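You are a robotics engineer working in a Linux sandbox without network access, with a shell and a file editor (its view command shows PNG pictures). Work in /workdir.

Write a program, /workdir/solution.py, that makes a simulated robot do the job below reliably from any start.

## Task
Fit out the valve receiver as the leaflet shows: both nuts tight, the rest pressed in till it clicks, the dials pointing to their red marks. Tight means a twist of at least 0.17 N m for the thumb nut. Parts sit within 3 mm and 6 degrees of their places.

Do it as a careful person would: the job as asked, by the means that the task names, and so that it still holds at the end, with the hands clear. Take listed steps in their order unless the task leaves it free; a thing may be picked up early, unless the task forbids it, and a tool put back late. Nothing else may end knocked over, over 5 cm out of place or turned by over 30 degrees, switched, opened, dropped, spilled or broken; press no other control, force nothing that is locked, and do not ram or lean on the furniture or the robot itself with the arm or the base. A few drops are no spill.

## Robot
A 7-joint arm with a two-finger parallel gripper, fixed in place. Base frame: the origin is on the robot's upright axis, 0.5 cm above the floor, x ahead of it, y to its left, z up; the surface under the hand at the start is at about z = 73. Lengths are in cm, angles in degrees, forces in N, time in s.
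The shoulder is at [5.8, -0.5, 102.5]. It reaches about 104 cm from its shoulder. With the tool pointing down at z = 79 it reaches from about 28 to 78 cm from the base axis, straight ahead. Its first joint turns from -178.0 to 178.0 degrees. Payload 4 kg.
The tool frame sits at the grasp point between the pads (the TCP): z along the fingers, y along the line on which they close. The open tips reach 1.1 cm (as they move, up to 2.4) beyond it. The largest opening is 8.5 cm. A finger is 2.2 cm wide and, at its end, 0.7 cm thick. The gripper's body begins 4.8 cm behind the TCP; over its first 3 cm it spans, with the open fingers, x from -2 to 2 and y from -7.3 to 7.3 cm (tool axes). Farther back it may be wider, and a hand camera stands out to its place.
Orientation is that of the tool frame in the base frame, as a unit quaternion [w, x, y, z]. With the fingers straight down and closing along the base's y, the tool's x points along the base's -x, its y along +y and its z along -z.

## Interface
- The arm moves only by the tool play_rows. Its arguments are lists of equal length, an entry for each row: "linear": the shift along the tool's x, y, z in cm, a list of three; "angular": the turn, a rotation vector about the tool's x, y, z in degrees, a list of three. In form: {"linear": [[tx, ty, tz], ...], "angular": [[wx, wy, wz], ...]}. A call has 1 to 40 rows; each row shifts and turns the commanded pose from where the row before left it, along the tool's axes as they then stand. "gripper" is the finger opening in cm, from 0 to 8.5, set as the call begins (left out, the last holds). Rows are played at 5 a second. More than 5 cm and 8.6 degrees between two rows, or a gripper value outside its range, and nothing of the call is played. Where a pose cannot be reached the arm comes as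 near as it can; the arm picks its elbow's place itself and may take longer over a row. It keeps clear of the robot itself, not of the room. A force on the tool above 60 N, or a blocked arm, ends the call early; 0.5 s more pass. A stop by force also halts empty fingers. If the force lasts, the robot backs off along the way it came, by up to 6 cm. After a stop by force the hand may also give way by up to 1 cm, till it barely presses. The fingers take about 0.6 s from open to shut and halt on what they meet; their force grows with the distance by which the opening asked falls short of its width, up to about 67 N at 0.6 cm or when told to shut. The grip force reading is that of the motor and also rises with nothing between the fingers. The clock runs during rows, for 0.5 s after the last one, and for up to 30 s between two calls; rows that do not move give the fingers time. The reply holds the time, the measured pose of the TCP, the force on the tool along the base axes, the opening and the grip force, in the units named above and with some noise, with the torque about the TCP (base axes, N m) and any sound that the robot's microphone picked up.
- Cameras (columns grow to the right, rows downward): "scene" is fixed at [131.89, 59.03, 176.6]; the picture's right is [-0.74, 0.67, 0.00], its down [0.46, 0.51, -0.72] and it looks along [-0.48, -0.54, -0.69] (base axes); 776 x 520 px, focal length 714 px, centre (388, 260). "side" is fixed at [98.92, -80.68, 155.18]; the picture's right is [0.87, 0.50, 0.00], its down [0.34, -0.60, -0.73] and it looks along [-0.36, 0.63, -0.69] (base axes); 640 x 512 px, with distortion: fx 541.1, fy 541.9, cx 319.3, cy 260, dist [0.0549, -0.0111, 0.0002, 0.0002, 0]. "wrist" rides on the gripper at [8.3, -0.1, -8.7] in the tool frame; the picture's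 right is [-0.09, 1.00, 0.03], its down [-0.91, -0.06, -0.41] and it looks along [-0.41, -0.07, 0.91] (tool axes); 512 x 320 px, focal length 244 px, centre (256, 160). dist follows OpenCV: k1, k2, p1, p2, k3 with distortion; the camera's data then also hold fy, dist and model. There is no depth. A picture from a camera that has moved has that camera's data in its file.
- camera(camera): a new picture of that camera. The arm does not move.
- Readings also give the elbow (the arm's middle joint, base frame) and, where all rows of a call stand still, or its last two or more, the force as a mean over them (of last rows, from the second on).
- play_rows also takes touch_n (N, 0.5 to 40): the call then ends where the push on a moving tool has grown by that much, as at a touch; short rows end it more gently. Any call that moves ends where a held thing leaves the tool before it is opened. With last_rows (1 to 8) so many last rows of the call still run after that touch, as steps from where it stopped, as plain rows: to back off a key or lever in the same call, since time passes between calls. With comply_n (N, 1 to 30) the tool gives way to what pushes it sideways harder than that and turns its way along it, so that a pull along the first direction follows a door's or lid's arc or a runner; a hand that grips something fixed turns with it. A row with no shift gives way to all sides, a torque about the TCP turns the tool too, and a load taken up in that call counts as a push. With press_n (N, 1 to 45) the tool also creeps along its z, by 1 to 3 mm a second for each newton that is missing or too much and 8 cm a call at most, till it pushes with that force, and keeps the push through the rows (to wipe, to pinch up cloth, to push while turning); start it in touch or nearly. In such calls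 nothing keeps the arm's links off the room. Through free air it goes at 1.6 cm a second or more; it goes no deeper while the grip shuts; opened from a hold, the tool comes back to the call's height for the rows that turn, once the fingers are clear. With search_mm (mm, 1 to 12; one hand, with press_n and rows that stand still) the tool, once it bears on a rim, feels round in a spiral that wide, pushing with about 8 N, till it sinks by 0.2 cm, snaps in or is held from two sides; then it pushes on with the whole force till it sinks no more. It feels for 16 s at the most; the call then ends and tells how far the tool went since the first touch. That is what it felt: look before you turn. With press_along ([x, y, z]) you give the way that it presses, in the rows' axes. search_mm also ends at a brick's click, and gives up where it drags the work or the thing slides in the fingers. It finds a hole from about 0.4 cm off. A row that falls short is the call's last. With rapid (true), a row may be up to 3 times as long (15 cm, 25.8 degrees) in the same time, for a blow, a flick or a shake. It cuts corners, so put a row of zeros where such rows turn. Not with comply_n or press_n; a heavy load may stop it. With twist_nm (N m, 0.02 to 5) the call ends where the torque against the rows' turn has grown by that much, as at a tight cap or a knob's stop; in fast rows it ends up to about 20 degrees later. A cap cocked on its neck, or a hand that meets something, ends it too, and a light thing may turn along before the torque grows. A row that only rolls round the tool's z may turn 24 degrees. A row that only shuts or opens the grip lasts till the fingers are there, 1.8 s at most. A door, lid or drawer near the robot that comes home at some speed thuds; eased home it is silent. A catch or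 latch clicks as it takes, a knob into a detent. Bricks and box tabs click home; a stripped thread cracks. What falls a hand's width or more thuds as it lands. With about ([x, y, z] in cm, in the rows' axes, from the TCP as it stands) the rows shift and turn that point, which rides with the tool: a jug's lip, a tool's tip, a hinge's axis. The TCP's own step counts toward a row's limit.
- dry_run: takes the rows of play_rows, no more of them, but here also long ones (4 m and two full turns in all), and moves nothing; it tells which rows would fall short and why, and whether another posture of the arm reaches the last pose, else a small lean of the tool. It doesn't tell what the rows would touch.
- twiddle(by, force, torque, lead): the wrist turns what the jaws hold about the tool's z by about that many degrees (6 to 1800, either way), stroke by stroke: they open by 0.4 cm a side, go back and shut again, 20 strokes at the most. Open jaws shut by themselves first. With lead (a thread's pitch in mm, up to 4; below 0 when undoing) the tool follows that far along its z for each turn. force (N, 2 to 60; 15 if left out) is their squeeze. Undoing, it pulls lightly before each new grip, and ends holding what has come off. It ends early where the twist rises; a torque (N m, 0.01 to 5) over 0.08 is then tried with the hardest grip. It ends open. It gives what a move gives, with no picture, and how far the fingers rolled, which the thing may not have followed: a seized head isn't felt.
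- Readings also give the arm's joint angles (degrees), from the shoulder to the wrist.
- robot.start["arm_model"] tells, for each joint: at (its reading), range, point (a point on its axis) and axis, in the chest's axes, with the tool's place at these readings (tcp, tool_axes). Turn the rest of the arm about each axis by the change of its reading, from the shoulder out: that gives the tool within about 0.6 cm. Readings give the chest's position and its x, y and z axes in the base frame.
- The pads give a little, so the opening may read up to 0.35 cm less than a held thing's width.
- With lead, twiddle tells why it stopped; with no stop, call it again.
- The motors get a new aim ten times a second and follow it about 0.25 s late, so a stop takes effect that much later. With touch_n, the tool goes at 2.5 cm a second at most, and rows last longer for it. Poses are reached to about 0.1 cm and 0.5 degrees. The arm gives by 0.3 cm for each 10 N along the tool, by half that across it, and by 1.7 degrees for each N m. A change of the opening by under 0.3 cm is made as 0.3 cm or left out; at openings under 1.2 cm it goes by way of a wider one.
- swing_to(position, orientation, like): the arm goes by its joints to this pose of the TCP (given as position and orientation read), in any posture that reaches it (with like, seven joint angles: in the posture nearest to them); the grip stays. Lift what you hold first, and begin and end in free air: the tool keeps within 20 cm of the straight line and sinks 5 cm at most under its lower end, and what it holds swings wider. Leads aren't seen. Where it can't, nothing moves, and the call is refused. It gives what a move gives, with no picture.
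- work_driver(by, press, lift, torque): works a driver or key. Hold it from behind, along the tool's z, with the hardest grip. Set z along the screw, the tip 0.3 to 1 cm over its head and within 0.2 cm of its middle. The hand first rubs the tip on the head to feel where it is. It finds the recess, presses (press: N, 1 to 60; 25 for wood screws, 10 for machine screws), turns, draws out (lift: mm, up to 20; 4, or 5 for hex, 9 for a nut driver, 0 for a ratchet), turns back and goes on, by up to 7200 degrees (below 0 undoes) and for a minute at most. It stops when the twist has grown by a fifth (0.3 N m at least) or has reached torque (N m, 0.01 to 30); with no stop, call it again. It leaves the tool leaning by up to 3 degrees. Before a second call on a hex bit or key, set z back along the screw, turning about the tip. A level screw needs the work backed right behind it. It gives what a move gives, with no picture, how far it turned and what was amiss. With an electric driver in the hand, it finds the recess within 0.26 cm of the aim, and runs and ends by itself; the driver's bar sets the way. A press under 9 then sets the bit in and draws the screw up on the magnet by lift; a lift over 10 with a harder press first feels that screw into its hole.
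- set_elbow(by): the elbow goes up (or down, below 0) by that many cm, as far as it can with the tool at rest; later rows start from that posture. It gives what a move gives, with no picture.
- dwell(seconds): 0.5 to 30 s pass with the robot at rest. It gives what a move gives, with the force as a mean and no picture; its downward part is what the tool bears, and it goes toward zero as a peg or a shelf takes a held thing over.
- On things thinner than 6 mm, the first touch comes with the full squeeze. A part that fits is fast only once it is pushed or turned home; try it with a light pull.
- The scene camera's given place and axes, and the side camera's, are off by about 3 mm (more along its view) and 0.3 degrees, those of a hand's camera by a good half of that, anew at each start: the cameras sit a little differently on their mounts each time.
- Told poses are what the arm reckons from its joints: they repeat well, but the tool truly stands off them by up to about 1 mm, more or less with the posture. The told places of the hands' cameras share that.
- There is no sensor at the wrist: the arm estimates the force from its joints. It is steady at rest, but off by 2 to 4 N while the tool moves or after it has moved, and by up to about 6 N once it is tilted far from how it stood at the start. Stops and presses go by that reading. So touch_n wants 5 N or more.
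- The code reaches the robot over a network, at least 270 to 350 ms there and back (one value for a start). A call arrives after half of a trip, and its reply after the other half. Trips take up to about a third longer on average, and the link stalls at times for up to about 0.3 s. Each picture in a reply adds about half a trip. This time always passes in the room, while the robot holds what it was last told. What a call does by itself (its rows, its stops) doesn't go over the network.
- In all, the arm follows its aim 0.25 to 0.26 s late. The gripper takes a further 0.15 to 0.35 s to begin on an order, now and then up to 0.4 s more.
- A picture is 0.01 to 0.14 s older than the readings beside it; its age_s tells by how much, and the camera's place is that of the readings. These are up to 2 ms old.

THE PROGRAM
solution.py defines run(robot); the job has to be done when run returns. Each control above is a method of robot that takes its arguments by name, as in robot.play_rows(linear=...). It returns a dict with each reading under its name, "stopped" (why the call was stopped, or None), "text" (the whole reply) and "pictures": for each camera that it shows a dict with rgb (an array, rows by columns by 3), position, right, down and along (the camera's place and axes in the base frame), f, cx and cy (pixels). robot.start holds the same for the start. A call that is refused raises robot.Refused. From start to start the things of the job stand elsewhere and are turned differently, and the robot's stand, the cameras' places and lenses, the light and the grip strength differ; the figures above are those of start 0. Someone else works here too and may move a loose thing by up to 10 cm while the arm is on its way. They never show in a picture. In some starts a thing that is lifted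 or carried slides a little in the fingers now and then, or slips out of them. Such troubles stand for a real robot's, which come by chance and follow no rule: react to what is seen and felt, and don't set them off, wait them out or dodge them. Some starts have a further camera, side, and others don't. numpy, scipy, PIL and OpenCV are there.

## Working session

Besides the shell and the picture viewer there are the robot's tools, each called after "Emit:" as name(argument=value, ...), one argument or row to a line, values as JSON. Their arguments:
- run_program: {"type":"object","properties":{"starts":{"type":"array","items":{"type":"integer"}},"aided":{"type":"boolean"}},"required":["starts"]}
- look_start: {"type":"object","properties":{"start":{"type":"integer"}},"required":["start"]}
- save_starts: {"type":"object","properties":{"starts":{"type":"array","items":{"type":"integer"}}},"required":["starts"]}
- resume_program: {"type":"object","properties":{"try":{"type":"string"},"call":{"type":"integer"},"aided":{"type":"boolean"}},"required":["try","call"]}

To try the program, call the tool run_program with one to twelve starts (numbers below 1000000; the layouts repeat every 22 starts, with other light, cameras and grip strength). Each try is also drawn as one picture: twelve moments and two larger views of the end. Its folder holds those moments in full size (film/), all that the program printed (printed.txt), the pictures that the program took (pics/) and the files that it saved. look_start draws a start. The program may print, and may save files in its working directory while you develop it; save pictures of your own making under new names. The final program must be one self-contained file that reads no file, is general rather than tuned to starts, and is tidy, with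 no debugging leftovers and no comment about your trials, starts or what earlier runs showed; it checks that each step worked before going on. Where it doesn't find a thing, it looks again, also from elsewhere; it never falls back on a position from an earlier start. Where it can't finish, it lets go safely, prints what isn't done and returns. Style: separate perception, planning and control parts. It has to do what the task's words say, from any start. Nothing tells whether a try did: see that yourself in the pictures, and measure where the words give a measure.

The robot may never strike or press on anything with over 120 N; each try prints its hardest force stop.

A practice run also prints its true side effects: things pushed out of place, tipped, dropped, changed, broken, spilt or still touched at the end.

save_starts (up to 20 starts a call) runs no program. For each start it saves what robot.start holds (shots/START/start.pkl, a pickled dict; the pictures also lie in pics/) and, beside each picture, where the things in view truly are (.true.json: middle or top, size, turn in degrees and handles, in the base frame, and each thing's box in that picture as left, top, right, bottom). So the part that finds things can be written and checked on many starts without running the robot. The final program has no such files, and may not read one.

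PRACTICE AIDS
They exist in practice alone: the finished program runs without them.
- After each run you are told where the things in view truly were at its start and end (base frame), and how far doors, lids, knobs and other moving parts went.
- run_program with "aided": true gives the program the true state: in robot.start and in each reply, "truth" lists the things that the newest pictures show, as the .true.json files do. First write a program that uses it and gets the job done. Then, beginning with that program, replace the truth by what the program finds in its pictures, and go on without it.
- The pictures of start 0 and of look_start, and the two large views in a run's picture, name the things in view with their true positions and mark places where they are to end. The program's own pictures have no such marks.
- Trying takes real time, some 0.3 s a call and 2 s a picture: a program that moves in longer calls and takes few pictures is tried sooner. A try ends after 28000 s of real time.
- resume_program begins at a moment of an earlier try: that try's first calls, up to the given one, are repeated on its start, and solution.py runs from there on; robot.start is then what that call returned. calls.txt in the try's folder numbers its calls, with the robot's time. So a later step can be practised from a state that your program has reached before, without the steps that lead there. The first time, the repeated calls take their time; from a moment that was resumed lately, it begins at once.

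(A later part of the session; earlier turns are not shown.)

```bash
cd /workdir && cat src/60_control.py src/55_transfers.py
```

```text
# ======================================================================================
# Control: moving the hand
# ======================================================================================


class Trouble(Exception):
    """A step that did not work."""


def rows_between(start, goal, step, angle):
    """The shifts and turns, in the tool's axes, of rows that lead evenly from one pose to another."""
    spin = turn_vector(start.R.T @ goal.R)
    count = int(max(norm(goal.t - start.t) / step, norm(spin) / angle)) + 1
    return [((goal.t - start.t) / count @ start.R @ R, spin / count)
            for R in turn(np.outer(np.arange(count) / count, spin))]


STILL = (0 * Z, 0 * Z)


class Hand:
    """The robot's controls, and what it last reported."""

    def __init__(self, robot):
        self.robot, self.arm = robot, Arm(robot.start)
        self.part = self.hold = None
        self.clicks = 0
        self.note(robot.start)
        told = self.tool.inverse @ View(self.picture("wrist")).camera
        self.mount = Mount(told, told)

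    def note(self, reply):
        """Takes in a reply; returns why the call was stopped, or an empty text."""
        self.tool = Pose(Rotation.from_quat(np.roll(reply["orientation"], -1)).as_matrix(), reply["position"])
        self.joints = np.array(reply["joint angles"])
        self.opening = reply["grip_width"]
        self.force = np.array(reply.get("mean force", reply["contact_force"]))
        self.torque = np.array(reply["torque"])
        self.listen(reply)
        if self.hold:
            part = self.part
            part.pose = self.tool @ self.hold.pose
            if self.opening < 0.5:
                part.last_seen, part.pose = (part.last_seen + part.middle) / 2, None
                self.part = self.hold = None
                raise Trouble("it slipped out of the fingers")
            part.last_seen = part.middle
        return reply.get("stopped") or ""

    def listen(self, reply):
        self.clicks += any(sound in str(reply.get("heard")) for sound in ("snap", "click"))

    def picture(self, camera):
        reply = self.robot.camera(camera=camera)
        self.listen(reply)
        return reply["pictures"][camera]

    def look(self):
        return View(self.picture("wrist"), self.mount, self.opening)

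    def play(self, rows, **options):
        """Plays rows; returns why they were stopped, or an empty text."""
        options = {name: np.asarray(value).tolist() for name, value in options.items()}
        for first in range(0, len(rows), 40):
            linear, angular = np.swapaxes(rows[first:first + 40], 0, 1).tolist()
            if stopped := self.note(self.robot.play_rows(linear=linear, angular=angular, **options)):
                return stopped
        return ""

    def move(self, goal, step=3.0, angle=8.0, **options):
        """Moves straight to a pose. A stop for a thing that has left the fingers is no reason to stay."""
        for _ in range(3):
            stopped = self.play(rows_between(self.tool, goal, step, angle), **options)
            if "left the tool" not in stopped:
                break
        return stopped

    def grip(self, opening):
        self.play([STILL] * 2, gripper=np.clip(opening, 0, 8.5))

    def release(self, opening):
        """Opens the fingers and draws them off the part."""
        self.part = self.hold = None
        self.grip(opening)
        self.move(self.tool.shifted(way_out(self.tool) * HOVER), 1.0)

    def orbit(self, centre, angle, step, sink=0.0, **options):
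        """Turns about the z axis of a pose in the tool frame, and sinks along it."""
        count = int(np.ceil(abs(angle) / step))
        rows = [(-centre.axis * sink / count, centre.axis * angle / count)] * count
        return self.play([STILL] * ("gripper" in options) + rows, about=centre.t, **options)

    def swing(self, joints):
        """Goes to a posture by the joints; where the robot finds no such way, by rows along the same path."""
        path = self.arm.chain(np.linspace(self.joints, joints, 12))[2]
        try:
            stopped = self.note(self.robot.swing_to(
                position=path[-1].t.tolist(), like=joints.tolist(),
                orientation=np.roll(Rotation.from_matrix(path[-1].R).as_quat(), 1).tolist()))
        except self.robot.Refused:
            log('SWING REFUSED', self.joints.round(), joints.round(), path[-1].t)  #dbg
            stopped = self.play([row for k in range(11) for row in rows_between(path[k], path[k + 1], 4, 8)])
        if stopped:
            raise Trouble(f"the arm was stopped on its way: {stopped}")

    def travel(self, room, goal, wrist_way):
        """Goes up as far as needed, swings over the goal and comes down to it."""
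        load = self.hold.pose(self.part.shape.skin(0.8)[0]) if self.hold else np.empty((0, 3))
        route = room.route(self.tool, self.joints, goal, wrist_way, self.opening, load)
        if route is None:
            raise Trouble("no clear way for the arm")
        above, end = route
        if norm(above.t - self.tool.t) > 0.5:
            self.move(above)
        for joints in room.swing_legs(self.joints, end):
            self.swing(joints)
        if norm(goal.t - self.tool.t) > 0.5 and (stopped := self.move(goal, 2.0)):
            raise Trouble(f"the hand was stopped on its way down: {stopped}")


# ======================================================================================
# Planning: how to hold a part so that it can be both taken and put in its place
# ======================================================================================

# By how much the fingers may open beyond a part's width, with the room wanted round them and the cost.
CLEARANCES = [(0.45, 0.0, 1.5), (0.9, 0.15, 0.5), (1.8, 0.35, 0.0)]
# How far the finger tips reach past the middle of a pinch, and how far to its side the pads stand.
PAD_PLACES = np.array([(1.3, 0), (0.9, 0), *product((0.6, 0.35, 0.1), (0, -0.4, 0.4, -0.75, 0.75)), (-0.15, 0)])
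RELAY_COST = 1.0
HOVER = 3.0


class Grips:
    """Ways to hold a part: tool poses in its frame, and the pinches' middles in the tool frame."""

    def __init__(self, tools, contacts, widths, costs, period):
        self.tools, self.contacts, self.widths, self.costs = tools, contacts, widths, costs
        self.twins = [Pose(turn(Z * angle)) for angle in range(0, 360, period or 15)]

    @classmethod
    def along(cls, part, lines, down, leans, period):
        """Grips that close along lines (point, axis, cost), with the tool leaning about each."""
        columns = []
        for point, axis, cost in lines:
            offsets = part.shape.cloud - point
            along = offsets @ axis
            along = along[dot(offsets, offsets) - along ** 2 < 1.1]
            width = round(np.ptp(along) + 0.05, 1)
            contacts = np.c_[PAD_PLACES[:, 1], 0 * PAD_PLACES[:, 0], tip_reach(min(width, 8.5)) - PAD_PLACES[:, 0]]
            costs = cost + 0.7 * (1.3 - PAD_PLACES[:, 0]) ** 2 + 0.5 * np.abs(PAD_PLACES[:, 1])
            for ahead in turn(np.outer(leans, axis)) @ unit(down - axis * (axis @ down)) if width < 8.1 else []:
                R = np.c_[np.cross(axis, ahead), axis, ahead]
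                columns.append(([R] * len(costs), point + axis * (along.min() + along.max()) / 2 - contacts @ R.T,
                                contacts, [width] * len(costs), costs))
        R, t, *others = map(np.concatenate, zip(*columns))
        return cls(Poses(R, t), *others, period)

    @classmethod
    def firm(cls, part, camera):
        """The grips in which a part stays as it is."""
        fan = [level(roll_of(part) + angle) for angle in range(0, part.kind.period or 15, 15)]
        lines = [(pinch.point * part.shape.scale, axis, pinch.cost)
                 for pinch in part.kind.pinches for axis in pinch.axes or fan]
        leans = [0] + [side * a for a in (12, 24, 35, 45, 55, 65, 78, 90, 105, 120, 140, 180) for side in (1, -1)]
        grips = cls.along(part, lines, -Z, leans, part.kind.period)
        if part.kind.period == 90:
            pins_hidden = np.clip((55 - angle_between(grips.tools(camera[None])[:, 0], Z)) / 20, 0, 1)
            grips.costs += 1.2 * pins_hidden
        return grips

    @classmethod
    def makeshift(cls, part):
        """Grips from any side, for getting a part out of an awkward place; it may turn in them."""
        lines = []
        for pinch, angle, tilt in product(part.kind.pinches, range(0, 360, 15), (0, -14, 14, -28, 28)):
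            axis = unit(level(angle) + Z * np.tan(np.radians(tilt))) @ part.pose.R
            firm = np.abs(np.array(pinch.axes) @ axis).max() if pinch.axes else norm(axis[:2])
            lines.append((pinch.point * part.shape.scale, axis, 1 + 1.5 * np.arccos(min(firm, 1))))
        return cls.along(part, lines, -part.pose.R[2], (0, -14, 14, -28, 28, -45, 45, -60, 60), 360)

    @classmethod
    def present(cls, part, hold):
        """The one grip in which a part is being held."""
        return cls(Poses.of([hold.pose.inverse]), hold.contact[None], np.array([round(hold.width, 1)]), np.zeros(1),
                   part.kind.period)


def way_out(tool):
    """The way up that slides the pads along themselves."""
    return unit(Z - tool.R[:, 1] * tool.R[2, 1])


def roll_of(part):
    """The heading, in a lying part's own frame, of the level line across it."""
    return heading(np.cross(part.pose.R[2], Z)) if abs(part.pose.axis[2]) < 0.9 else 0


@dataclass
class Stance:
    """Where the hand takes or leaves a part, and how far it may open there."""
    cost: float
    part: Pose = None
    hold: Hold = None
    wrist_way: int = 0
    opening: float = 0.0
    direct: bool = True

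    @property
    def tool(self):
        return self.part @ self.hold.pose.inverse


class Site:
    """A place of a part, and what each of the wanted grips costs there."""

    def __init__(self, room, part, pose, grips, lean_cost, wanted=True):
        self.room, self.pose, self.grips = room, pose, grips
        self.tools = Poses.of([pose @ twin @ grips.tools for twin in grips.twins])
        self.widths = np.tile(grips.widths, len(grips.twins))
        self.around = room.close_up(pose(part.shape.middle))
        self.itself = Relief(lambda grid: 0 * grid[..., 2], pose(part.shape.cloud), pose(part.shape.middle), 9, 0.1)
        leans, tilts = angle_between(self.tools.axis, -Z), self.tools.R[:, 2, 1]
        possible = np.resize(wanted, len(leans)) & (leans < 92) & (np.abs(tilts) < 0.6)
        self.all_costs = np.where(possible, lean_cost * (leans / 45) ** 2 + 6 * tilts ** 2, np.inf)
        self.ways, self.openings = np.zeros(len(leans), int), np.zeros(len(leans))
        for more_costs in (self.posture_costs, self.pad_costs, self.body_costs):
            chosen = np.flatnonzero(np.isfinite(self.all_costs))
            for width in set(self.widths[chosen]):
                group = chosen[self.widths[chosen] == width]
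                for batch in np.array_split(group, len(group) // 500 + 1):
                    self.all_costs[batch] += more_costs(batch, width)
        self.costs = self.all_costs.reshape(len(grips.twins), -1).min(0)

    def posture_costs(self, batch, _):
        low, high = (self.room.arm.postures(self.tools[batch].shifted(Z * height)) for height in (0, HOVER))
        costs = np.where(np.abs(high - low).max(-1) < 40, np.maximum(strain(low), strain(high)), np.inf)
        self.ways[batch] = costs.argmin(0)
        return np.where(self.room.arm_gaps(low[0]) > 0.5, costs.min(0), np.inf)

    def pad_costs(self, batch, width):
        tools, costs = self.tools[batch], np.full(len(batch), np.inf)
        gaps = self.around.gaps(tools(hand_points(width)[0]), 0.0)
        fitting = np.flatnonzero(gaps > 0.08)
        fitting = fitting[self.itself.gaps(tools[fitting](hand_points(round(width + 0.6, 1))[0]), 0.1) > 0]
        for extra, margin, cost in CLEARANCES:
            opening = min(round(width + extra, 2), 8.5)
            fitting = fitting[self.around.gaps(tools[fitting](hand_points(opening)[0]), margin) > 0.08]
            costs[fitting], self.openings[batch[fitting]] = cost, opening
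        return costs + 2 * np.maximum(0.3 - gaps, 0)

    def body_costs(self, batch, width):
        points = self.tools[batch](hand_points(min(round(width + 0.9, 1), 8.5))[1])
        gaps = np.minimum(self.room.relief.gaps(points, 0.4), self.itself.gaps(points, 0.1))
        cramped = self.room.relief.gaps(points, 1.0) < 0.7
        self.openings[batch[cramped]] = np.minimum(self.openings[batch[cramped]], width + 0.9)
        return np.where(gaps > 0.2, 0.8 * cramped, np.inf)

    def stance(self, index, cost):
        grips = self.grips
        twin, grip = divmod(index, len(grips.costs))
        hold = Hold(grips.tools[grip].inverse, grips.contacts[grip], grips.widths[grip])
        return Stance(cost, self.pose @ grips.twins[twin], hold, self.ways[index], self.openings[index])

    def best(self, other_costs=0.0):
        """The stance for the grip that costs least, together with what it costs elsewhere."""
        costs = self.grips.costs + self.costs + other_costs
        grip = costs.argmin()
        return self.stance(self.all_costs[grip::len(costs)].argmin() * len(costs) + grip, costs[grip])


class Planner:
    """Plans the way of one part to its seat: straight there, or by a place where it is laid down and taken anew."""

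    def __init__(self, arm, camera, bench, part, seat):
        self.bench, self.part, self.seat = bench, part, seat
        self.room = Room(arm, bench, part)
        self.firm = Grips.firm(part, camera)
        self.lean_cost = 4 if part.kind is NUT else 1
        self.goal = self.site(seat, self.firm, self.lean_cost)

    def site(self, pose, grips, lean_cost=0.5, wanted=True):
        return Site(self.room, self.part, pose, grips, lean_cost, wanted)

    def free_spots(self, count):
        """Level places in easy reach with much room round them."""
        bench, shoulder = self.bench, self.room.arm.shoulder
        grid = bench.board(level_grid((0, -6, 0), (42, 18), 1.0)).reshape(-1, 3)
        grid[:, 2] = bench.ground(grid)
        size = self.part.shape.radius + 1
        rings = grid[:, None] + circle(size, 12)
        even = (np.ptp(bench.ground(rings), axis=1) < 0.1) & bench.on_table(grid[:, None] + circle(size + 6, 12)).all(1)
        scores = sum(self.room.relief.gaps(grid[:, None], size + margin) > -height
                     for margin, height in ((0, 0.1), (1.5, 0.1), (3, 1), (5, 2), (8, 4), (12, 8)))
        scores = np.where(even & (self.room.relief.gaps(grid[:, None], size - 0.5) > -0.1), scores, -np.inf)
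        scores = scores - np.abs(norm((grid - shoulder)[:, :2]) - 52) / 5
        return strongest([find for find in zip(scores, grid) if np.isfinite(find[0])], 8, count)

    @cached_property
    def relays(self):
        """Poses in which the part may be laid down, each with the cost of getting it from there to its seat."""
        part, kind = self.part, self.part.kind
        rests = [turn(kind.rests[0]) @ turn(Z * -roll_of(part) * kind.is_round)]
        if kind in (TRANSFORMER, NUT, DIAL):
            rests = [np.eye(3)] + rests * (part.pose.axis[2] < -0.5)
        poses = [Pose(R @ rest, spot) @ Pose(t=-part.shape.middle) for spot in self.free_spots(4) for rest in rests
                 for R in turn(np.outer(range(0, 360, 30), Z))]
        poses = [pose.shifted(Z * (pose(part.shape.middle)[2] - pose(part.shape.vertices)[:, 2].min())) for pose in poses]
        if kind is HORN:
            poses += [self.bench.holders(kind)[0] @ Pose(turn(Z * angle)) for angle in range(0, 360, 90)]
        wanted = self.firm.costs + self.goal.costs < 6
        return sorted(((self.site(pose, self.firm, wanted=wanted).best(self.goal.costs).cost, pose) for pose in poses),
                      key=lambda relay: relay[0])

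    def by_relay(self, grips, costs_so_far, to_beat):
        """The best site for laying the part down and the cost of going on from there, if it beats a cost."""
        best = None
        for onward, pose in self.relays:
            if onward + (grips.costs + costs_so_far).min() / 2 + 0.3 >= to_beat:
                break
            site = self.site(pose, grips, wanted=np.isfinite(costs_so_far))
            cost = onward + site.best(costs_so_far).cost / 2
            if cost < to_beat:
                best, to_beat = site, cost
        return best, to_beat

    def taking(self):
        """The stance for taking the part."""
        source = self.site(self.part.pose, self.firm)
        best = source.best(self.goal.costs)
        for makeshift in (False, True):
            if best.cost < 4 + 1.5 * makeshift:
                break
            if makeshift:
                source = self.site(self.part.pose, Grips.makeshift(self.part))
            relay, cost = self.by_relay(source.grips, source.costs, best.cost - RELAY_COST)
            if relay:
                best = source.best(relay.costs)
                best.cost, best.direct = cost + RELAY_COST, False
                best.note = ('makeshift' if makeshift else 'relay')  #dbg
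        return best

    def seating(self, hold):
        """The stance for putting the part into its seat as it is held."""
        return self.site(self.seat, Grips.present(self.part, hold), self.lean_cost).best()

    def laying_down(self, hold):
        """The stance for laying the part down as it is held, if need be with no regard for how it lies then."""
        relay, _ = self.by_relay(Grips.present(self.part, hold), np.zeros(1), np.inf)
        return relay.best() if relay else Stance(np.inf)

    def stroke(self):
        """The stance at which the longest easy stroke for turning a seated nut begins, and its angle."""
        site, twins = self.goal, len(self.firm.twins)
        costs = site.all_costs.reshape(twins, -1)
        joints = self.room.arm.postures(site.tools)[site.ways, np.arange(len(site.ways))].reshape(twins, -1, 7)
        smooth = np.abs(joints - np.roll(joints, 1, 0)).max(-1) < 35
        best, worst = (np.inf, 0, 0), costs
        for steps in range(1, twins - 1):
            worst = np.where(np.roll(smooth, steps - 1, 0), np.maximum(worst, np.roll(costs, steps, 0)), np.inf)
            total = worst / 3 + self.firm.costs + 5 * np.abs(self.firm.contacts[:, 0]) + 14 / steps
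            best = min(best, (total.min(), total.argmin(), steps))
        cost, index, steps = best
        return site.stance(index, cost), 15 * steps
```

```bash
cd /workdir && cat src/50_space.py src/20_models.py
```

```text
# ======================================================================================
# Planning: the arm's postures and the room that it has
# ======================================================================================

UPPER_ARM, FOREARM, HAND_LENGTH, FULL_STRETCH = 42.07, 31.44, 30.95, 72.8
JOINT_AXES = np.array([Z, Y, -Z, Y, -Z, Y, -Z])
EASY_JOINTS = np.array([[-150, -60, -150, 26, -145, -100, -145], [150, 100, 150, 130, 145, 100, 145]])
UTMOST_JOINTS = np.array([[-170, -90, -170, 12, -171, -114, -171], [170, 120, 170, 141, 171, 114, 171]])


class Arm:
    """The arm's kinematics, with the elbow kept up."""

    def __init__(self, start):
        self.shoulder = np.array(start["chest position"]) + 6 * X

    def postures(self, tools):
        """The joint angles for each tool pose, for both ways of turning the wrist."""
        wrist = (tools.t - tools.axis * HAND_LENGTH - self.shoulder).reshape(-1, 3)
        bend = np.arccos(np.clip((dot(wrist, wrist) - UPPER_ARM ** 2 - FOREARM ** 2) / (2 * UPPER_ARM * FOREARM), -1, 1))
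        pan = np.arctan2(wrist[:, 1], wrist[:, 0])
        stoop = np.arctan2(norm(wrist[:, :2]), wrist[:, 2]) - np.arctan2(np.sin(bend), UPPER_ARM / FOREARM + np.cos(bend))
        M = Rotation.from_euler("ZY", np.c_[pan, stoop + bend]).as_matrix().swapaxes(1, 2) @ (tools.R * [-1, -1, 1])
        joints = np.degrees(np.c_[pan, stoop, 0 * pan, bend, np.arctan2(-M[:, 1, 2], M[:, 0, 2]),
                                  np.arccos(np.clip(M[:, 2, 2], -1, 1)), np.arctan2(-M[:, 2, 1], -M[:, 2, 0])])
        return np.array([joints, wrap(joints * [1, 1, 1, 1, 1, -1, 1] + [0, 0, 0, 0, 180, 0, 180])])

    def chain(self, joints):
        """The elbows, wrists and tool poses for rows of joint angles."""
        turns = [turn(np.outer(angles, axis)) for angles, axis in zip(joints.T, JOINT_AXES)]
        upper = turns[0] @ turns[1]
        fore = upper @ turns[2] @ turns[3]
        hand = fore @ turns[4] @ turns[5] @ turns[6] * [-1, -1, 1]
        elbows = self.shoulder + UPPER_ARM * upper[..., 2]
        wrists = elbows + FOREARM * fore[..., 2]
        return elbows, wrists, Poses(hand, wrists + HAND_LENGTH * hand[..., 2])

    def spine(self, joints):
        """Points along the middle of the links, for rows of joint angles."""
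        elbows, wrists, tools = self.chain(joints)
        knots = [0.7 * self.shoulder + 0.3 * elbows, elbows, wrists, tools.t - 18 * tools.axis]
        return np.concatenate([np.linspace(a, b, 9, axis=1) for a, b in zip(knots, knots[1:])], 1)

    def raised(self, tool, height):
        """A pose straight above another, drawn in as far as the arm's length demands."""
        wrist = tool.t - tool.axis * HAND_LENGTH - self.shoulder
        stretch = max(FULL_STRETCH, norm(wrist))
        excess = max(norm(wrist[:2]) - np.sqrt(max(stretch ** 2 - (wrist[2] + height) ** 2, 0)), 0)
        return tool.shifted(Z * height - unit(wrist * [1, 1, 0]) * excess)


def strain(joints):
    """The cost of postures near the joints' limits or with a straight wrist; infinite past the limits."""
    excess = np.maximum((joints[..., None, :] - EASY_JOINTS) / (UTMOST_JOINTS - EASY_JOINTS), 0).max(-2)
    cost = (excess ** 2).sum(-1) + np.maximum(1 - np.abs(joints[..., 5]) / 20, 0)
    return np.where(excess.max(-1) > 1, np.inf, cost)


def lattice(blocks, spacing):
    """Points over the outside of a body made of boxes."""
    points = np.vstack([list(product(*(np.linspace(low, high, int(np.ceil((high - low) / spacing)) + 1)
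                                       for low, high in block.T))) for block in blocks])
    return points[~((points[:, None] > blocks[:, 0] + 0.01) & (points[:, None] < blocks[:, 1] - 0.01)).all(2).any(1)]


@cache
def hand_points(opening):
    """Points close together on the pads, and farther apart on the rest of the hand."""
    fingers = finger_blocks(opening)
    return lattice(fingers[[0, 1, 4, 5]], 0.56), lattice(np.vstack([fingers[[2, 3, 6, 7]], body_blocks(opening)]), 1.4)


class Relief:
    """A map of the heights of all that stands round a point."""

    def __init__(self, ground, points, centre, half, cell):
        self.corner, self.cell, self.widened = centre[:2] - half, cell, {}
        self.heights = np.float32(ground(level_grid(centre, half, cell)))
        points = points[(np.abs(points - centre)[:, :2] < half - 1).all(1)]
        np.maximum.at(self.heights, self.cells(points), np.float32(points[:, 2]))

    def cells(self, points):
        return tuple(np.clip((points[..., k] - self.corner[k]) / self.cell + 0.5, 0, len(self.heights) - 1).astype(int)
                     for k in (0, 1))

    def gaps(self, points, margin):
        """For each set of points, how far it could sink if everything were wider by the margin."""
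        if margin not in self.widened:
            reach = norm(level_grid((0, 0, 0), int(margin / self.cell), 1)) * self.cell <= margin
            self.widened[margin] = cv2.dilate(self.heights, reach.astype(np.uint8))
        return (points[..., 2] - self.widened[margin][self.cells(points)]).min(-1)


class Room:
    """The free space over the bench, with one part (the one being handled) left out."""

    def __init__(self, arm, bench, but=None):
        self.arm, self.ground, self.points = arm, bench.safe_ground, bench.obstacles(but)
        self.relief = Relief(self.ground, self.points, arm.shoulder, 110, 0.4)
        self.close_ups = {}

    def close_up(self, point):
        """A finer relief round a point."""
        key = tuple(np.round(point[:2]))
        if key not in self.close_ups:
            self.close_ups[key] = Relief(self.ground, self.points, point, 13, 0.1)
        return self.close_ups[key]

    def arm_gaps(self, joints):
        return self.relief.gaps(self.arm.spine(joints), 4.0) - 4.6

    def hand_gaps(self, tools, opening, margin, load=np.empty((0, 3))):
        pads, body = hand_points(round(opening, 1))
        return self.relief.gaps(tools(np.vstack([pads[::5], body, load])), margin)

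    def swing_is_clear(self, start, end, opening, load):
        joints = np.linspace(start, end, int(np.abs(end - start) @ [3, 3, 2, 2, 1, 1, 0.5] / 4) + 2)
        tools = self.arm.chain(joints)[2]
        arm_gaps = self.arm_gaps(joints)
        return self.hand_gaps(tools, opening, 1.7, load).min() > 1.2 and arm_gaps.min() >= min(1.0, *arm_gaps[[0, -1]])

    def route(self, tool, joints, goal, wrist_way, opening, load):
        """How to get to a goal: a pose to rise to, and the posture to swing to before coming down; or None."""
        way = np.abs(self.arm.postures(tool)[:, 0] - joints).sum(1).argmin()
        for rise, fall in sorted(product((0, 3, 7, 12, 18, 26, 36), repeat=2), key=sum):
            above = self.arm.raised(tool, rise)
            start = joints + wrap(self.arm.postures(above) - self.arm.postures(tool))[way, 0]
            end, arrival = (self.arm.postures(self.arm.raised(goal, height))[wrist_way, 0] for height in (fall, 0))
            if np.isfinite(strain(end)) and np.abs(end - arrival).max() < 70 and self.swing_is_clear(start, end, opening, load):
                return above, end
        return None

    def swing_legs(self, start, end):
        """The postures at which to break a swing so that the tool keeps near a straight line in each leg."""
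        path = self.arm.chain(np.linspace(start, end, 11))[2].t
        if norm(path - np.linspace(path[0], path[-1], 11)).max() < 14 and path[:, 2].min() > path[[0, -1], 2].min() - 3:
            return [end]
        return self.swing_legs(start, (start + end) / 2) + self.swing_legs((start + end) / 2, end)

    def viewpoint(self, mount, point, distance, joints, opening, others=()):
        """A tool pose and wrist way for looking at a point, from another side than the other views; or None."""
        sides = np.array([Z] + [turn(level(a) * tilt) @ Z for tilt in (15, 30, 45, 58) for a in range(0, 360, 30)])
        sides, ups, ranges = map(np.array, zip(*product(sides, map(level, range(0, 360, 30)), (1, 1.2, 1.5, 2))))
        right = unit(np.cross(ups, sides))
        R = np.stack([right, np.cross(right, sides), -sides], 2) @ mount.R.T
        tools = Poses(R, point + sides * ranges[:, None] * distance - R @ mount.t)
        postures = self.arm.postures(tools)
        costs = strain(postures) + np.abs(postures - joints).max(-1) / 120 + 2 * ranges + 2 * (1 - sides[:, 2])
        costs += 4 * (self.relief.gaps(point + sides[:, None] * np.arange(2.0, 25)[:, None], 0.6) < 0)
        for view in others:
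            costs += 4 * np.maximum(1 - angle_between(sides, view.camera.t - point) / 50, 0)
        for way, index in zip(*np.unravel_index(np.argsort(costs, None)[:np.isfinite(costs).sum()], costs.shape)):
            if self.hand_gaps(tools[[index]], opening, 1.7)[0] > 1.5 and self.arm_gaps(postures[way, [index]])[0] > 1:
                return tools[index], way
        return None

# ======================================================================================
# What the hand, the cabinet and the parts look like
# ======================================================================================

# The ranges of hue, saturation and value in which each material shows.
ANY_HUE = (0, 360)
COLOURS = {
    "amber": [((27, 50), (0.55, 1), (0.5, 1))],
    "beech": [((22, 55), (0.2, 0.6), (0.4, 1))],
    "black": [((-20, 70), (0, 0.58), (0, 0.38)), (ANY_HUE, (0, 0.25), (0, 0.38)), (ANY_HUE, (0, 1), (0, 0.08))],
    "blue": [((206, 235), (0.35, 0.9), (0.3, 1))],
    "brass": [((25, 55), (0.6, 1), (0.25, 1)), ((30, 65), (0.25, 1), (0.8, 1)),
              (ANY_HUE, (0, 0.4), (0.98, 1))],
    "brown": [((0, 29), (0.45, 0.95), (0.12, 0.48))],
    "gold": [((33, 56), (0.55, 0.95), (0.4, 1))],
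    "green": [((92, 145), (0.33, 0.8), (0.15, 0.85))],
    "maroon": [((-12, 18), (0.52, 1), (0.2, 0.78))],
    "mirror": [((-20, 70), (0, 0.6), (0, 0.26)), (ANY_HUE, (0, 0.25), (0, 0.35)), (ANY_HUE, (0, 1), (0, 0.15))],
    "orange": [((15, 40), (0.55, 1), (0.5, 1))],
    "purple": [((250, 325), (0.2, 1), (0.1, 1))],
    "red": [((-12, 15), (0.6, 1), (0.35, 1))],
    "silver": [(ANY_HUE, (0, 0.18), (0.3, 1))],
    "steel": [(ANY_HUE, (0, 0.4), (0.22, 1))],
    "table": [((10, 62), (0.2, 0.85), (0.4, 1))],
    "teal": [((150, 202), (0.3, 0.85), (0.2, 0.9))],
    "walnut": [((10, 50), (0.3, 0.9), (0.1, 0.6))],
    "white": [(ANY_HUE, (0, 0.3), (0.5, 1))],
    "yellow": [((22, 45), (0.48, 0.88), (0.3, 0.9))],
}


def tip_reach(opening):
    """How far the finger tips stand beyond the TCP."""
    return np.sqrt(33.05 - (opening / 2 - 0.57) ** 2) - 3.3


def finger_blocks(opening):
    """Both fingers as boxes (low corner, high corner) in the tool frame."""
    side, tip = opening / 2, tip_reach(opening)
    one = np.array([[[-1.1, side, tip - 3.8], [1.1, side + 0.8, tip]],
                    [[-0.7, side, tip - 3.8], [0.7, side + 1.35, tip - 0.7]],
                    [[-1.35, side + 0.3, tip - 6.0], [1.35, side + 1.9, tip - 3.7]],
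                    [[-1.35, side + 0.3, tip - 6.2], [1.35, side + 3.1, tip - 4.4]]])
    return np.concatenate([one, np.sort(one * [1, -1, 1], 1)])


def body_blocks(opening):
    """The rest of the hand: finger links, housing, cable box, wrist camera and the arm's own camera."""
    side, tip = opening / 2, tip_reach(opening)
    blocks = [(-2, 2, side + 1.4, -8, tip - 4.6), (-1.4, 1.4, 0.55 * side + 5, -8, tip - 6.2),
              (-2, 2, 0.25 * side + 6.2, -10.5, -5.6), (-3.7, 3.7, 2.2, -17, -6.6), (-2.9, 2.9, 3.9, -17, -6.6),
              (-6.5, 0, 2.1, -13, -8), (0, 10.5, 2.0, -13.5, -7.6), (0, 7.3, 4.6, -19, -13.8)]
    return np.array([[[x0, -half, z0], [x1, half, z1]] for x0, x1, half, z0, z1 in blocks])


def pad_solids(opening):
    """The pads, each a rubber sheet on a plate with rounded tip corners."""
    outline = np.array([[1.1, -3.75], [1.1, -0.3], [1.0, -0.1], [0.8, 0], [-0.8, 0], [-1.0, -0.1],
                        [-1.1, -0.3], [-1.1, -3.75]]) + [0, tip_reach(opening)]
    rings = np.array([np.c_[outline, np.full(8, opening / 2 + depth)] for depth in (0, 0.12, 0.72)])
    return [Solid(rings @ np.c_[-side * X, Z, side * Y].T, ["black", "steel"]) for side in (1, -1)]


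ONE_PIN = [(0, 0)]
TWO_PINS = [(-0.8, 0), (0.8, 0)]
FOUR_PINS = list(product((-0.6, 0.6), repeat=2))


def pins(pattern):
    return [lathe("steel", [(0.08, -1.0), (0.15, -0.8), (0.15, 0)], (x, y, 0)) for x, y in pattern]


def socket(material, size, x, y, pattern, bore):
    return [box(material, (*size, 1.2), (x, y, 0))] + [disc("hole", bore, (x + a, y + b, 1.2)) for a, b in pattern]


def square_socket(material, side, height, x, y):
    return [box(material, (side, side, height), (x, y, 0)), box("hole", (1.24, 1.24, 0.004), (x, y, height))]


def cabinet_solids():
    solids = [box("black", (29.3, 15.35, 0.3), (0, 0, -0.3)), box("walnut", (29.9, 15.9, 5.0), (0, 0, -5.3))]
    for x in (-5.5, 0, 5.5):
        solids += socket("white", (3.26, 3.26), x, 5, FOUR_PINS, 0.17)
    for x, y in ((-2.8, 0.6), (2.8, 0.6), (-11.6, 6), (-11.6, 2)):
        solids += socket("white", (3.26, 1.66), x, y, TWO_PINS, 0.17)
    solids += socket("brass", (1.8, 1.8), 7.2, -4.4, ONE_PIN, 0.17) + square_socket("brass", 3.02, 1.7, -12, -2.8)
    for x in (-5.2, 1.8):
        solids += [lathe("brass", [(0.82, 0), (0.82, 0.2)], (x, -4.4, 0)),
                   lathe("brass", [(0.28, 0.2), (0.28, 1.4)], (x, -4.4, 0))]
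    solids += [lathe("brass", [(0.25, 0), (0.25, 1.7)], (12, y, 0)) for y in (-5, 5)]
    return solids + [disc("brass", 0.26, (x, y, 0.08)) for x in (-14.1, 14.1) for y in (-7.1, 7.1)]


def board_solids():
    solids = [box("teal", (71.8, 23.5, 0.8), (0, 0, -0.8)), box("beech", (0.6, 1.8, 4.2), (25.35, 7.2, 0))]
    for x in (-32.75, -26.05, -19.35):
        solids += socket("beech", (3, 3), x, 7, FOUR_PINS, 0.2)
    for x, y in ((-32.15, -6.8), (-25.75, -6.8), (-31.45, 0), (-21.95, 0)):
        solids += socket("beech", (3, 1.8), x, y, TWO_PINS, 0.2)
    solids += socket("beech", (1.6, 1.6), -19.45, -6.8, ONE_PIN, 0.2)
    return solids + square_socket("beech", 2.6, 1.5, 19.95, 7.2)


def leaflet_solids():
    return [box("white", (42, 0.1, 29.7), (0, 0, 0.3), turn(X * -30))]


def valve_solids(colour):
    profile = [(1.3, 0), (1.3, 2.15), (1.38, 2.7), (1.8, 4.6), (1.75, 5.58), (1.53, 6.3), (0.99, 7.05), (0.25, 7.45)]
    return [lathe(["brown"] + [colour] * 3 + ["mirror"] * 3, profile)] + pins(FOUR_PINS)


def coil_solids(colour, radius):
    ring = lathe(colour, [(radius, -0.7), (radius, 0.7)], (0, 0, radius + 1), turn(X * 90), 32)
    eyes = [disc("hole", radius - 1.25, (0, -0.7 * side, radius + 1), turn(X * 90 * side)) for side in (1, -1)]
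    return [ring, box("brown", (2.9, 1.4, 1.25))] + eyes + pins(TWO_PINS)


def condenser_solids():
    def ring(x, y, bevel, z):
        half = np.array([[x, y - bevel, z], [x - bevel, y, z], [bevel - x, y, z], [-x, y - bevel, z]])
        return np.vstack([half, half * [-1, -1, 1]])

    rings = [ring(1.24, 0.55, 0.01, 0), ring(1.38, 0.69, 0.14, 0.14), ring(1.38, 0.69, 0.14, 2.45), ring(1.24, 0.55, 0.01, 2.59)]
    return [Solid(rings, "blue")] + pins(TWO_PINS)


def pilot_solids():
    profile = [(0.7, 0), (0.7, 1.27), (0.8, 1.86), (0.6, 2.55), (0.25, 2.77)]
    return [lathe(["brass"] + ["amber"] * 3, profile)] + pins(ONE_PIN)


def nut_solids():
    return [lathe("brass", [(0.75, 0), (0.75, 0.5), (1.21, 0.63), (1.21, 1.78)]),
            disc("hole", 0.22, (0, 0, 1.78)), disc("hole", 0.22, (0, 0, 0), turn(X * 180))]


def dial_solids():
    return [lathe("brown", [(2.48, 0), (2.48, 0.12), (1.35, 0.5), (1.15, 2.12)], sides=32),
            box("white", (1.15, 0.27, 0.004), (0.54, 0, 2.17)),
            box("white", (1.05, 0.27, 0.004), (1.98, 0, 0.45), turn(Y * 10))]


def transformer_solids():
    return [box("steel", (2.6, 12.38, 0.36)), box("black", (4.12, 1.74, 3.82), (0, 0, 0.36)),
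            box("yellow", (2.74, 3.14, 2.05), (0, 0, 1.26))] + [disc("hole", 0.28, (0, y, 0.36)) for y in (-5, 5)]


def horn_solids():
    """The horn's mouth opens along +x; each station is (x, z, bend, radius)."""
    stations = [(0, 1.4, 0, 0.7), (0, 3, 2, 0.7), (0.12, 4.3, 20, 0.79), (0.66, 5.4, 45, 0.92),
                (2.4, 6.3, 72, 1.33), (3.6, 6.33, 86, 1.9), (4.5, 6.35, 90, 2.6), (5.1, 6.35, 90, 3.33),
                (5.38, 6.35, 90, 3.74), (5.5, 6.35, 90, 3.82)]
    neck = Solid([Pose(turn(Y * bend), (x, 0, z))(circle(radius, 24)) for x, z, bend, radius in stations], "maroon")
    return [neck, lathe("brass", [(1.08, 0), (1.08, 1.4)]), box("brass", (1.16, 1.16, 1.2), (0, 0, -1.2))]


@dataclass
class Pinch:
    """A place where the pads can hold a part, and the lines along which they get a firm hold there."""
    point: np.ndarray
    axes: list = None     # None for any line across a round part
    cost: float = 0.0


@dataclass(eq=False)
class Kind:
    """A sort of part. Its frame has z up when it is fitted, and its origin where it meets its seat."""
    name: str
    solids: list
    cues: list        # the materials that give it away
    period: int       # the turn about z that leaves it the same; 0 for any
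    rests: list       # turns from upright into the ways it may lie
    twins: list       # turns about its body's middle that leave it looking much the same
    pinches: list
    depth: float = 1.0    # how far it goes into or onto its seat

    @property
    def is_round(self):
        return all(pinch.axes is None for pinch in self.pinches)


def valve(colour):
    return Kind(f"{colour} valve", valve_solids(colour), [colour, "mirror"], 90, [X * 82],
                [Z * a for a in range(-36, 46, 9) if a], [Pinch(Z * 4.9), Pinch(Z * 1.2, None, 1.0)])


def coil(colour, radius):
    return Kind(f"{colour} coil", coil_solids(colour, radius), [colour], 180, [X * 90, Y * 80], [],
                [Pinch(Z * 2 * radius, [Y]), Pinch(Z * (radius + 1), [X], 0.3),
                 Pinch(Z * (radius + 1), [turn(Y * a) @ X for a in (-20, 20)], 1.0)])


TRANSFORMER = Kind("transformer", transformer_solids(), ["black", "yellow"], 180, [Y * 90, X * 38], [],
                   [Pinch(Z * 3.0, [X]), Pinch(Z * 2.5, [Y], 0.2)], 1.7)
NUT = Kind("thumb nut", nut_solids(), ["brass"], 0, [X * 90], [X * 180], [Pinch(Z * 1.3)], 1.3)
CONDENSER = Kind("condenser", condenser_solids(), ["blue"], 180, [X * 90], [Y * 90, Y * 180, Y * 270],
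                 [Pinch(Z * 1.6, [X, Y])])
DIAL = Kind("dial", dial_solids(), ["brown"], 360, [X * 180, X * 125], [Z * a for a in range(12, 360, 12)],
            [Pinch(Z * 1.75)], 1.2)
PILOT = Kind("pilot light", pilot_solids(), ["amber"], 0, [X * 88], [X * 180], [Pinch(Z * 1.5)])
HORN = Kind("horn", horn_solids(), ["maroon"], 360,
            [Y * 90] + [turn_vector(turn(X * 75 * side) @ turn(Z * 15 * side)) for side in (1, -1)], [],
            [Pinch(Z * 0.9), Pinch(Z * 3.0, None, 0.5), Pinch(np.array([0.4, 0, 5.0]), [Y, -Y], 1.5),
             Pinch(np.array([5.3, 0, 6.35]), [Y, -Y], 2.5)], 1.2)
ORANGE_COIL, GREEN_COIL = coil("orange", 2.1), coil("green", 2.7)
RED_VALVE, GOLD_VALVE, SILVER_VALVE = valve("red"), valve("gold"), valve("silver")

# The leaflet's steps in order; for each part its seat (x, y, z, turn) on the cabinet.
STEPS = [
    [(TRANSFORMER, (12, 0, 0, 0))],
    [(NUT, (12, 5, 0.4, 0)), (NUT, (12, -5, 0.4, 0))],
    [(CONDENSER, (-2.8, 0.6, 1.2, 0)), (CONDENSER, (2.8, 0.6, 1.2, 0))],
    [(DIAL, (-5.2, -4.4, 0.2, 90)), (DIAL, (1.8, -4.4, 0.2, 90))],
    [(PILOT, (7.2, -4.4, 1.2, 0))],
    [(ORANGE_COIL, (-11.6, 2, 1.2, 0)), (GREEN_COIL, (-11.6, 6, 1.2, 0))],
    [(GOLD_VALVE, (0, 5, 1.2, 0)), (RED_VALVE, (-5.5, 5, 1.2, 0)), (SILVER_VALVE, (5.5, 5, 1.2, 0))],
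    [(HORN, (-12, -2.8, 1.7, -90))],
]

# The holders on the board in which parts can stand: which kinds they take, and their seats.
HOLDERS = [
    *[((RED_VALVE, GOLD_VALVE, SILVER_VALVE), (x, 7, 1.2, 0)) for x in (-32.75, -26.05, -19.35)],
    *[((CONDENSER, ORANGE_COIL, GREEN_COIL), (x, y, 1.2, 0))
      for x, y in ((-32.15, -6.8), (-25.75, -6.8), (-31.45, 0), (-21.95, 0))],
    ((PILOT,), (-19.45, -6.8, 1.2, 0)),
    ((HORN,), (19.95, 7.2, 1.5, 0)),
]
```

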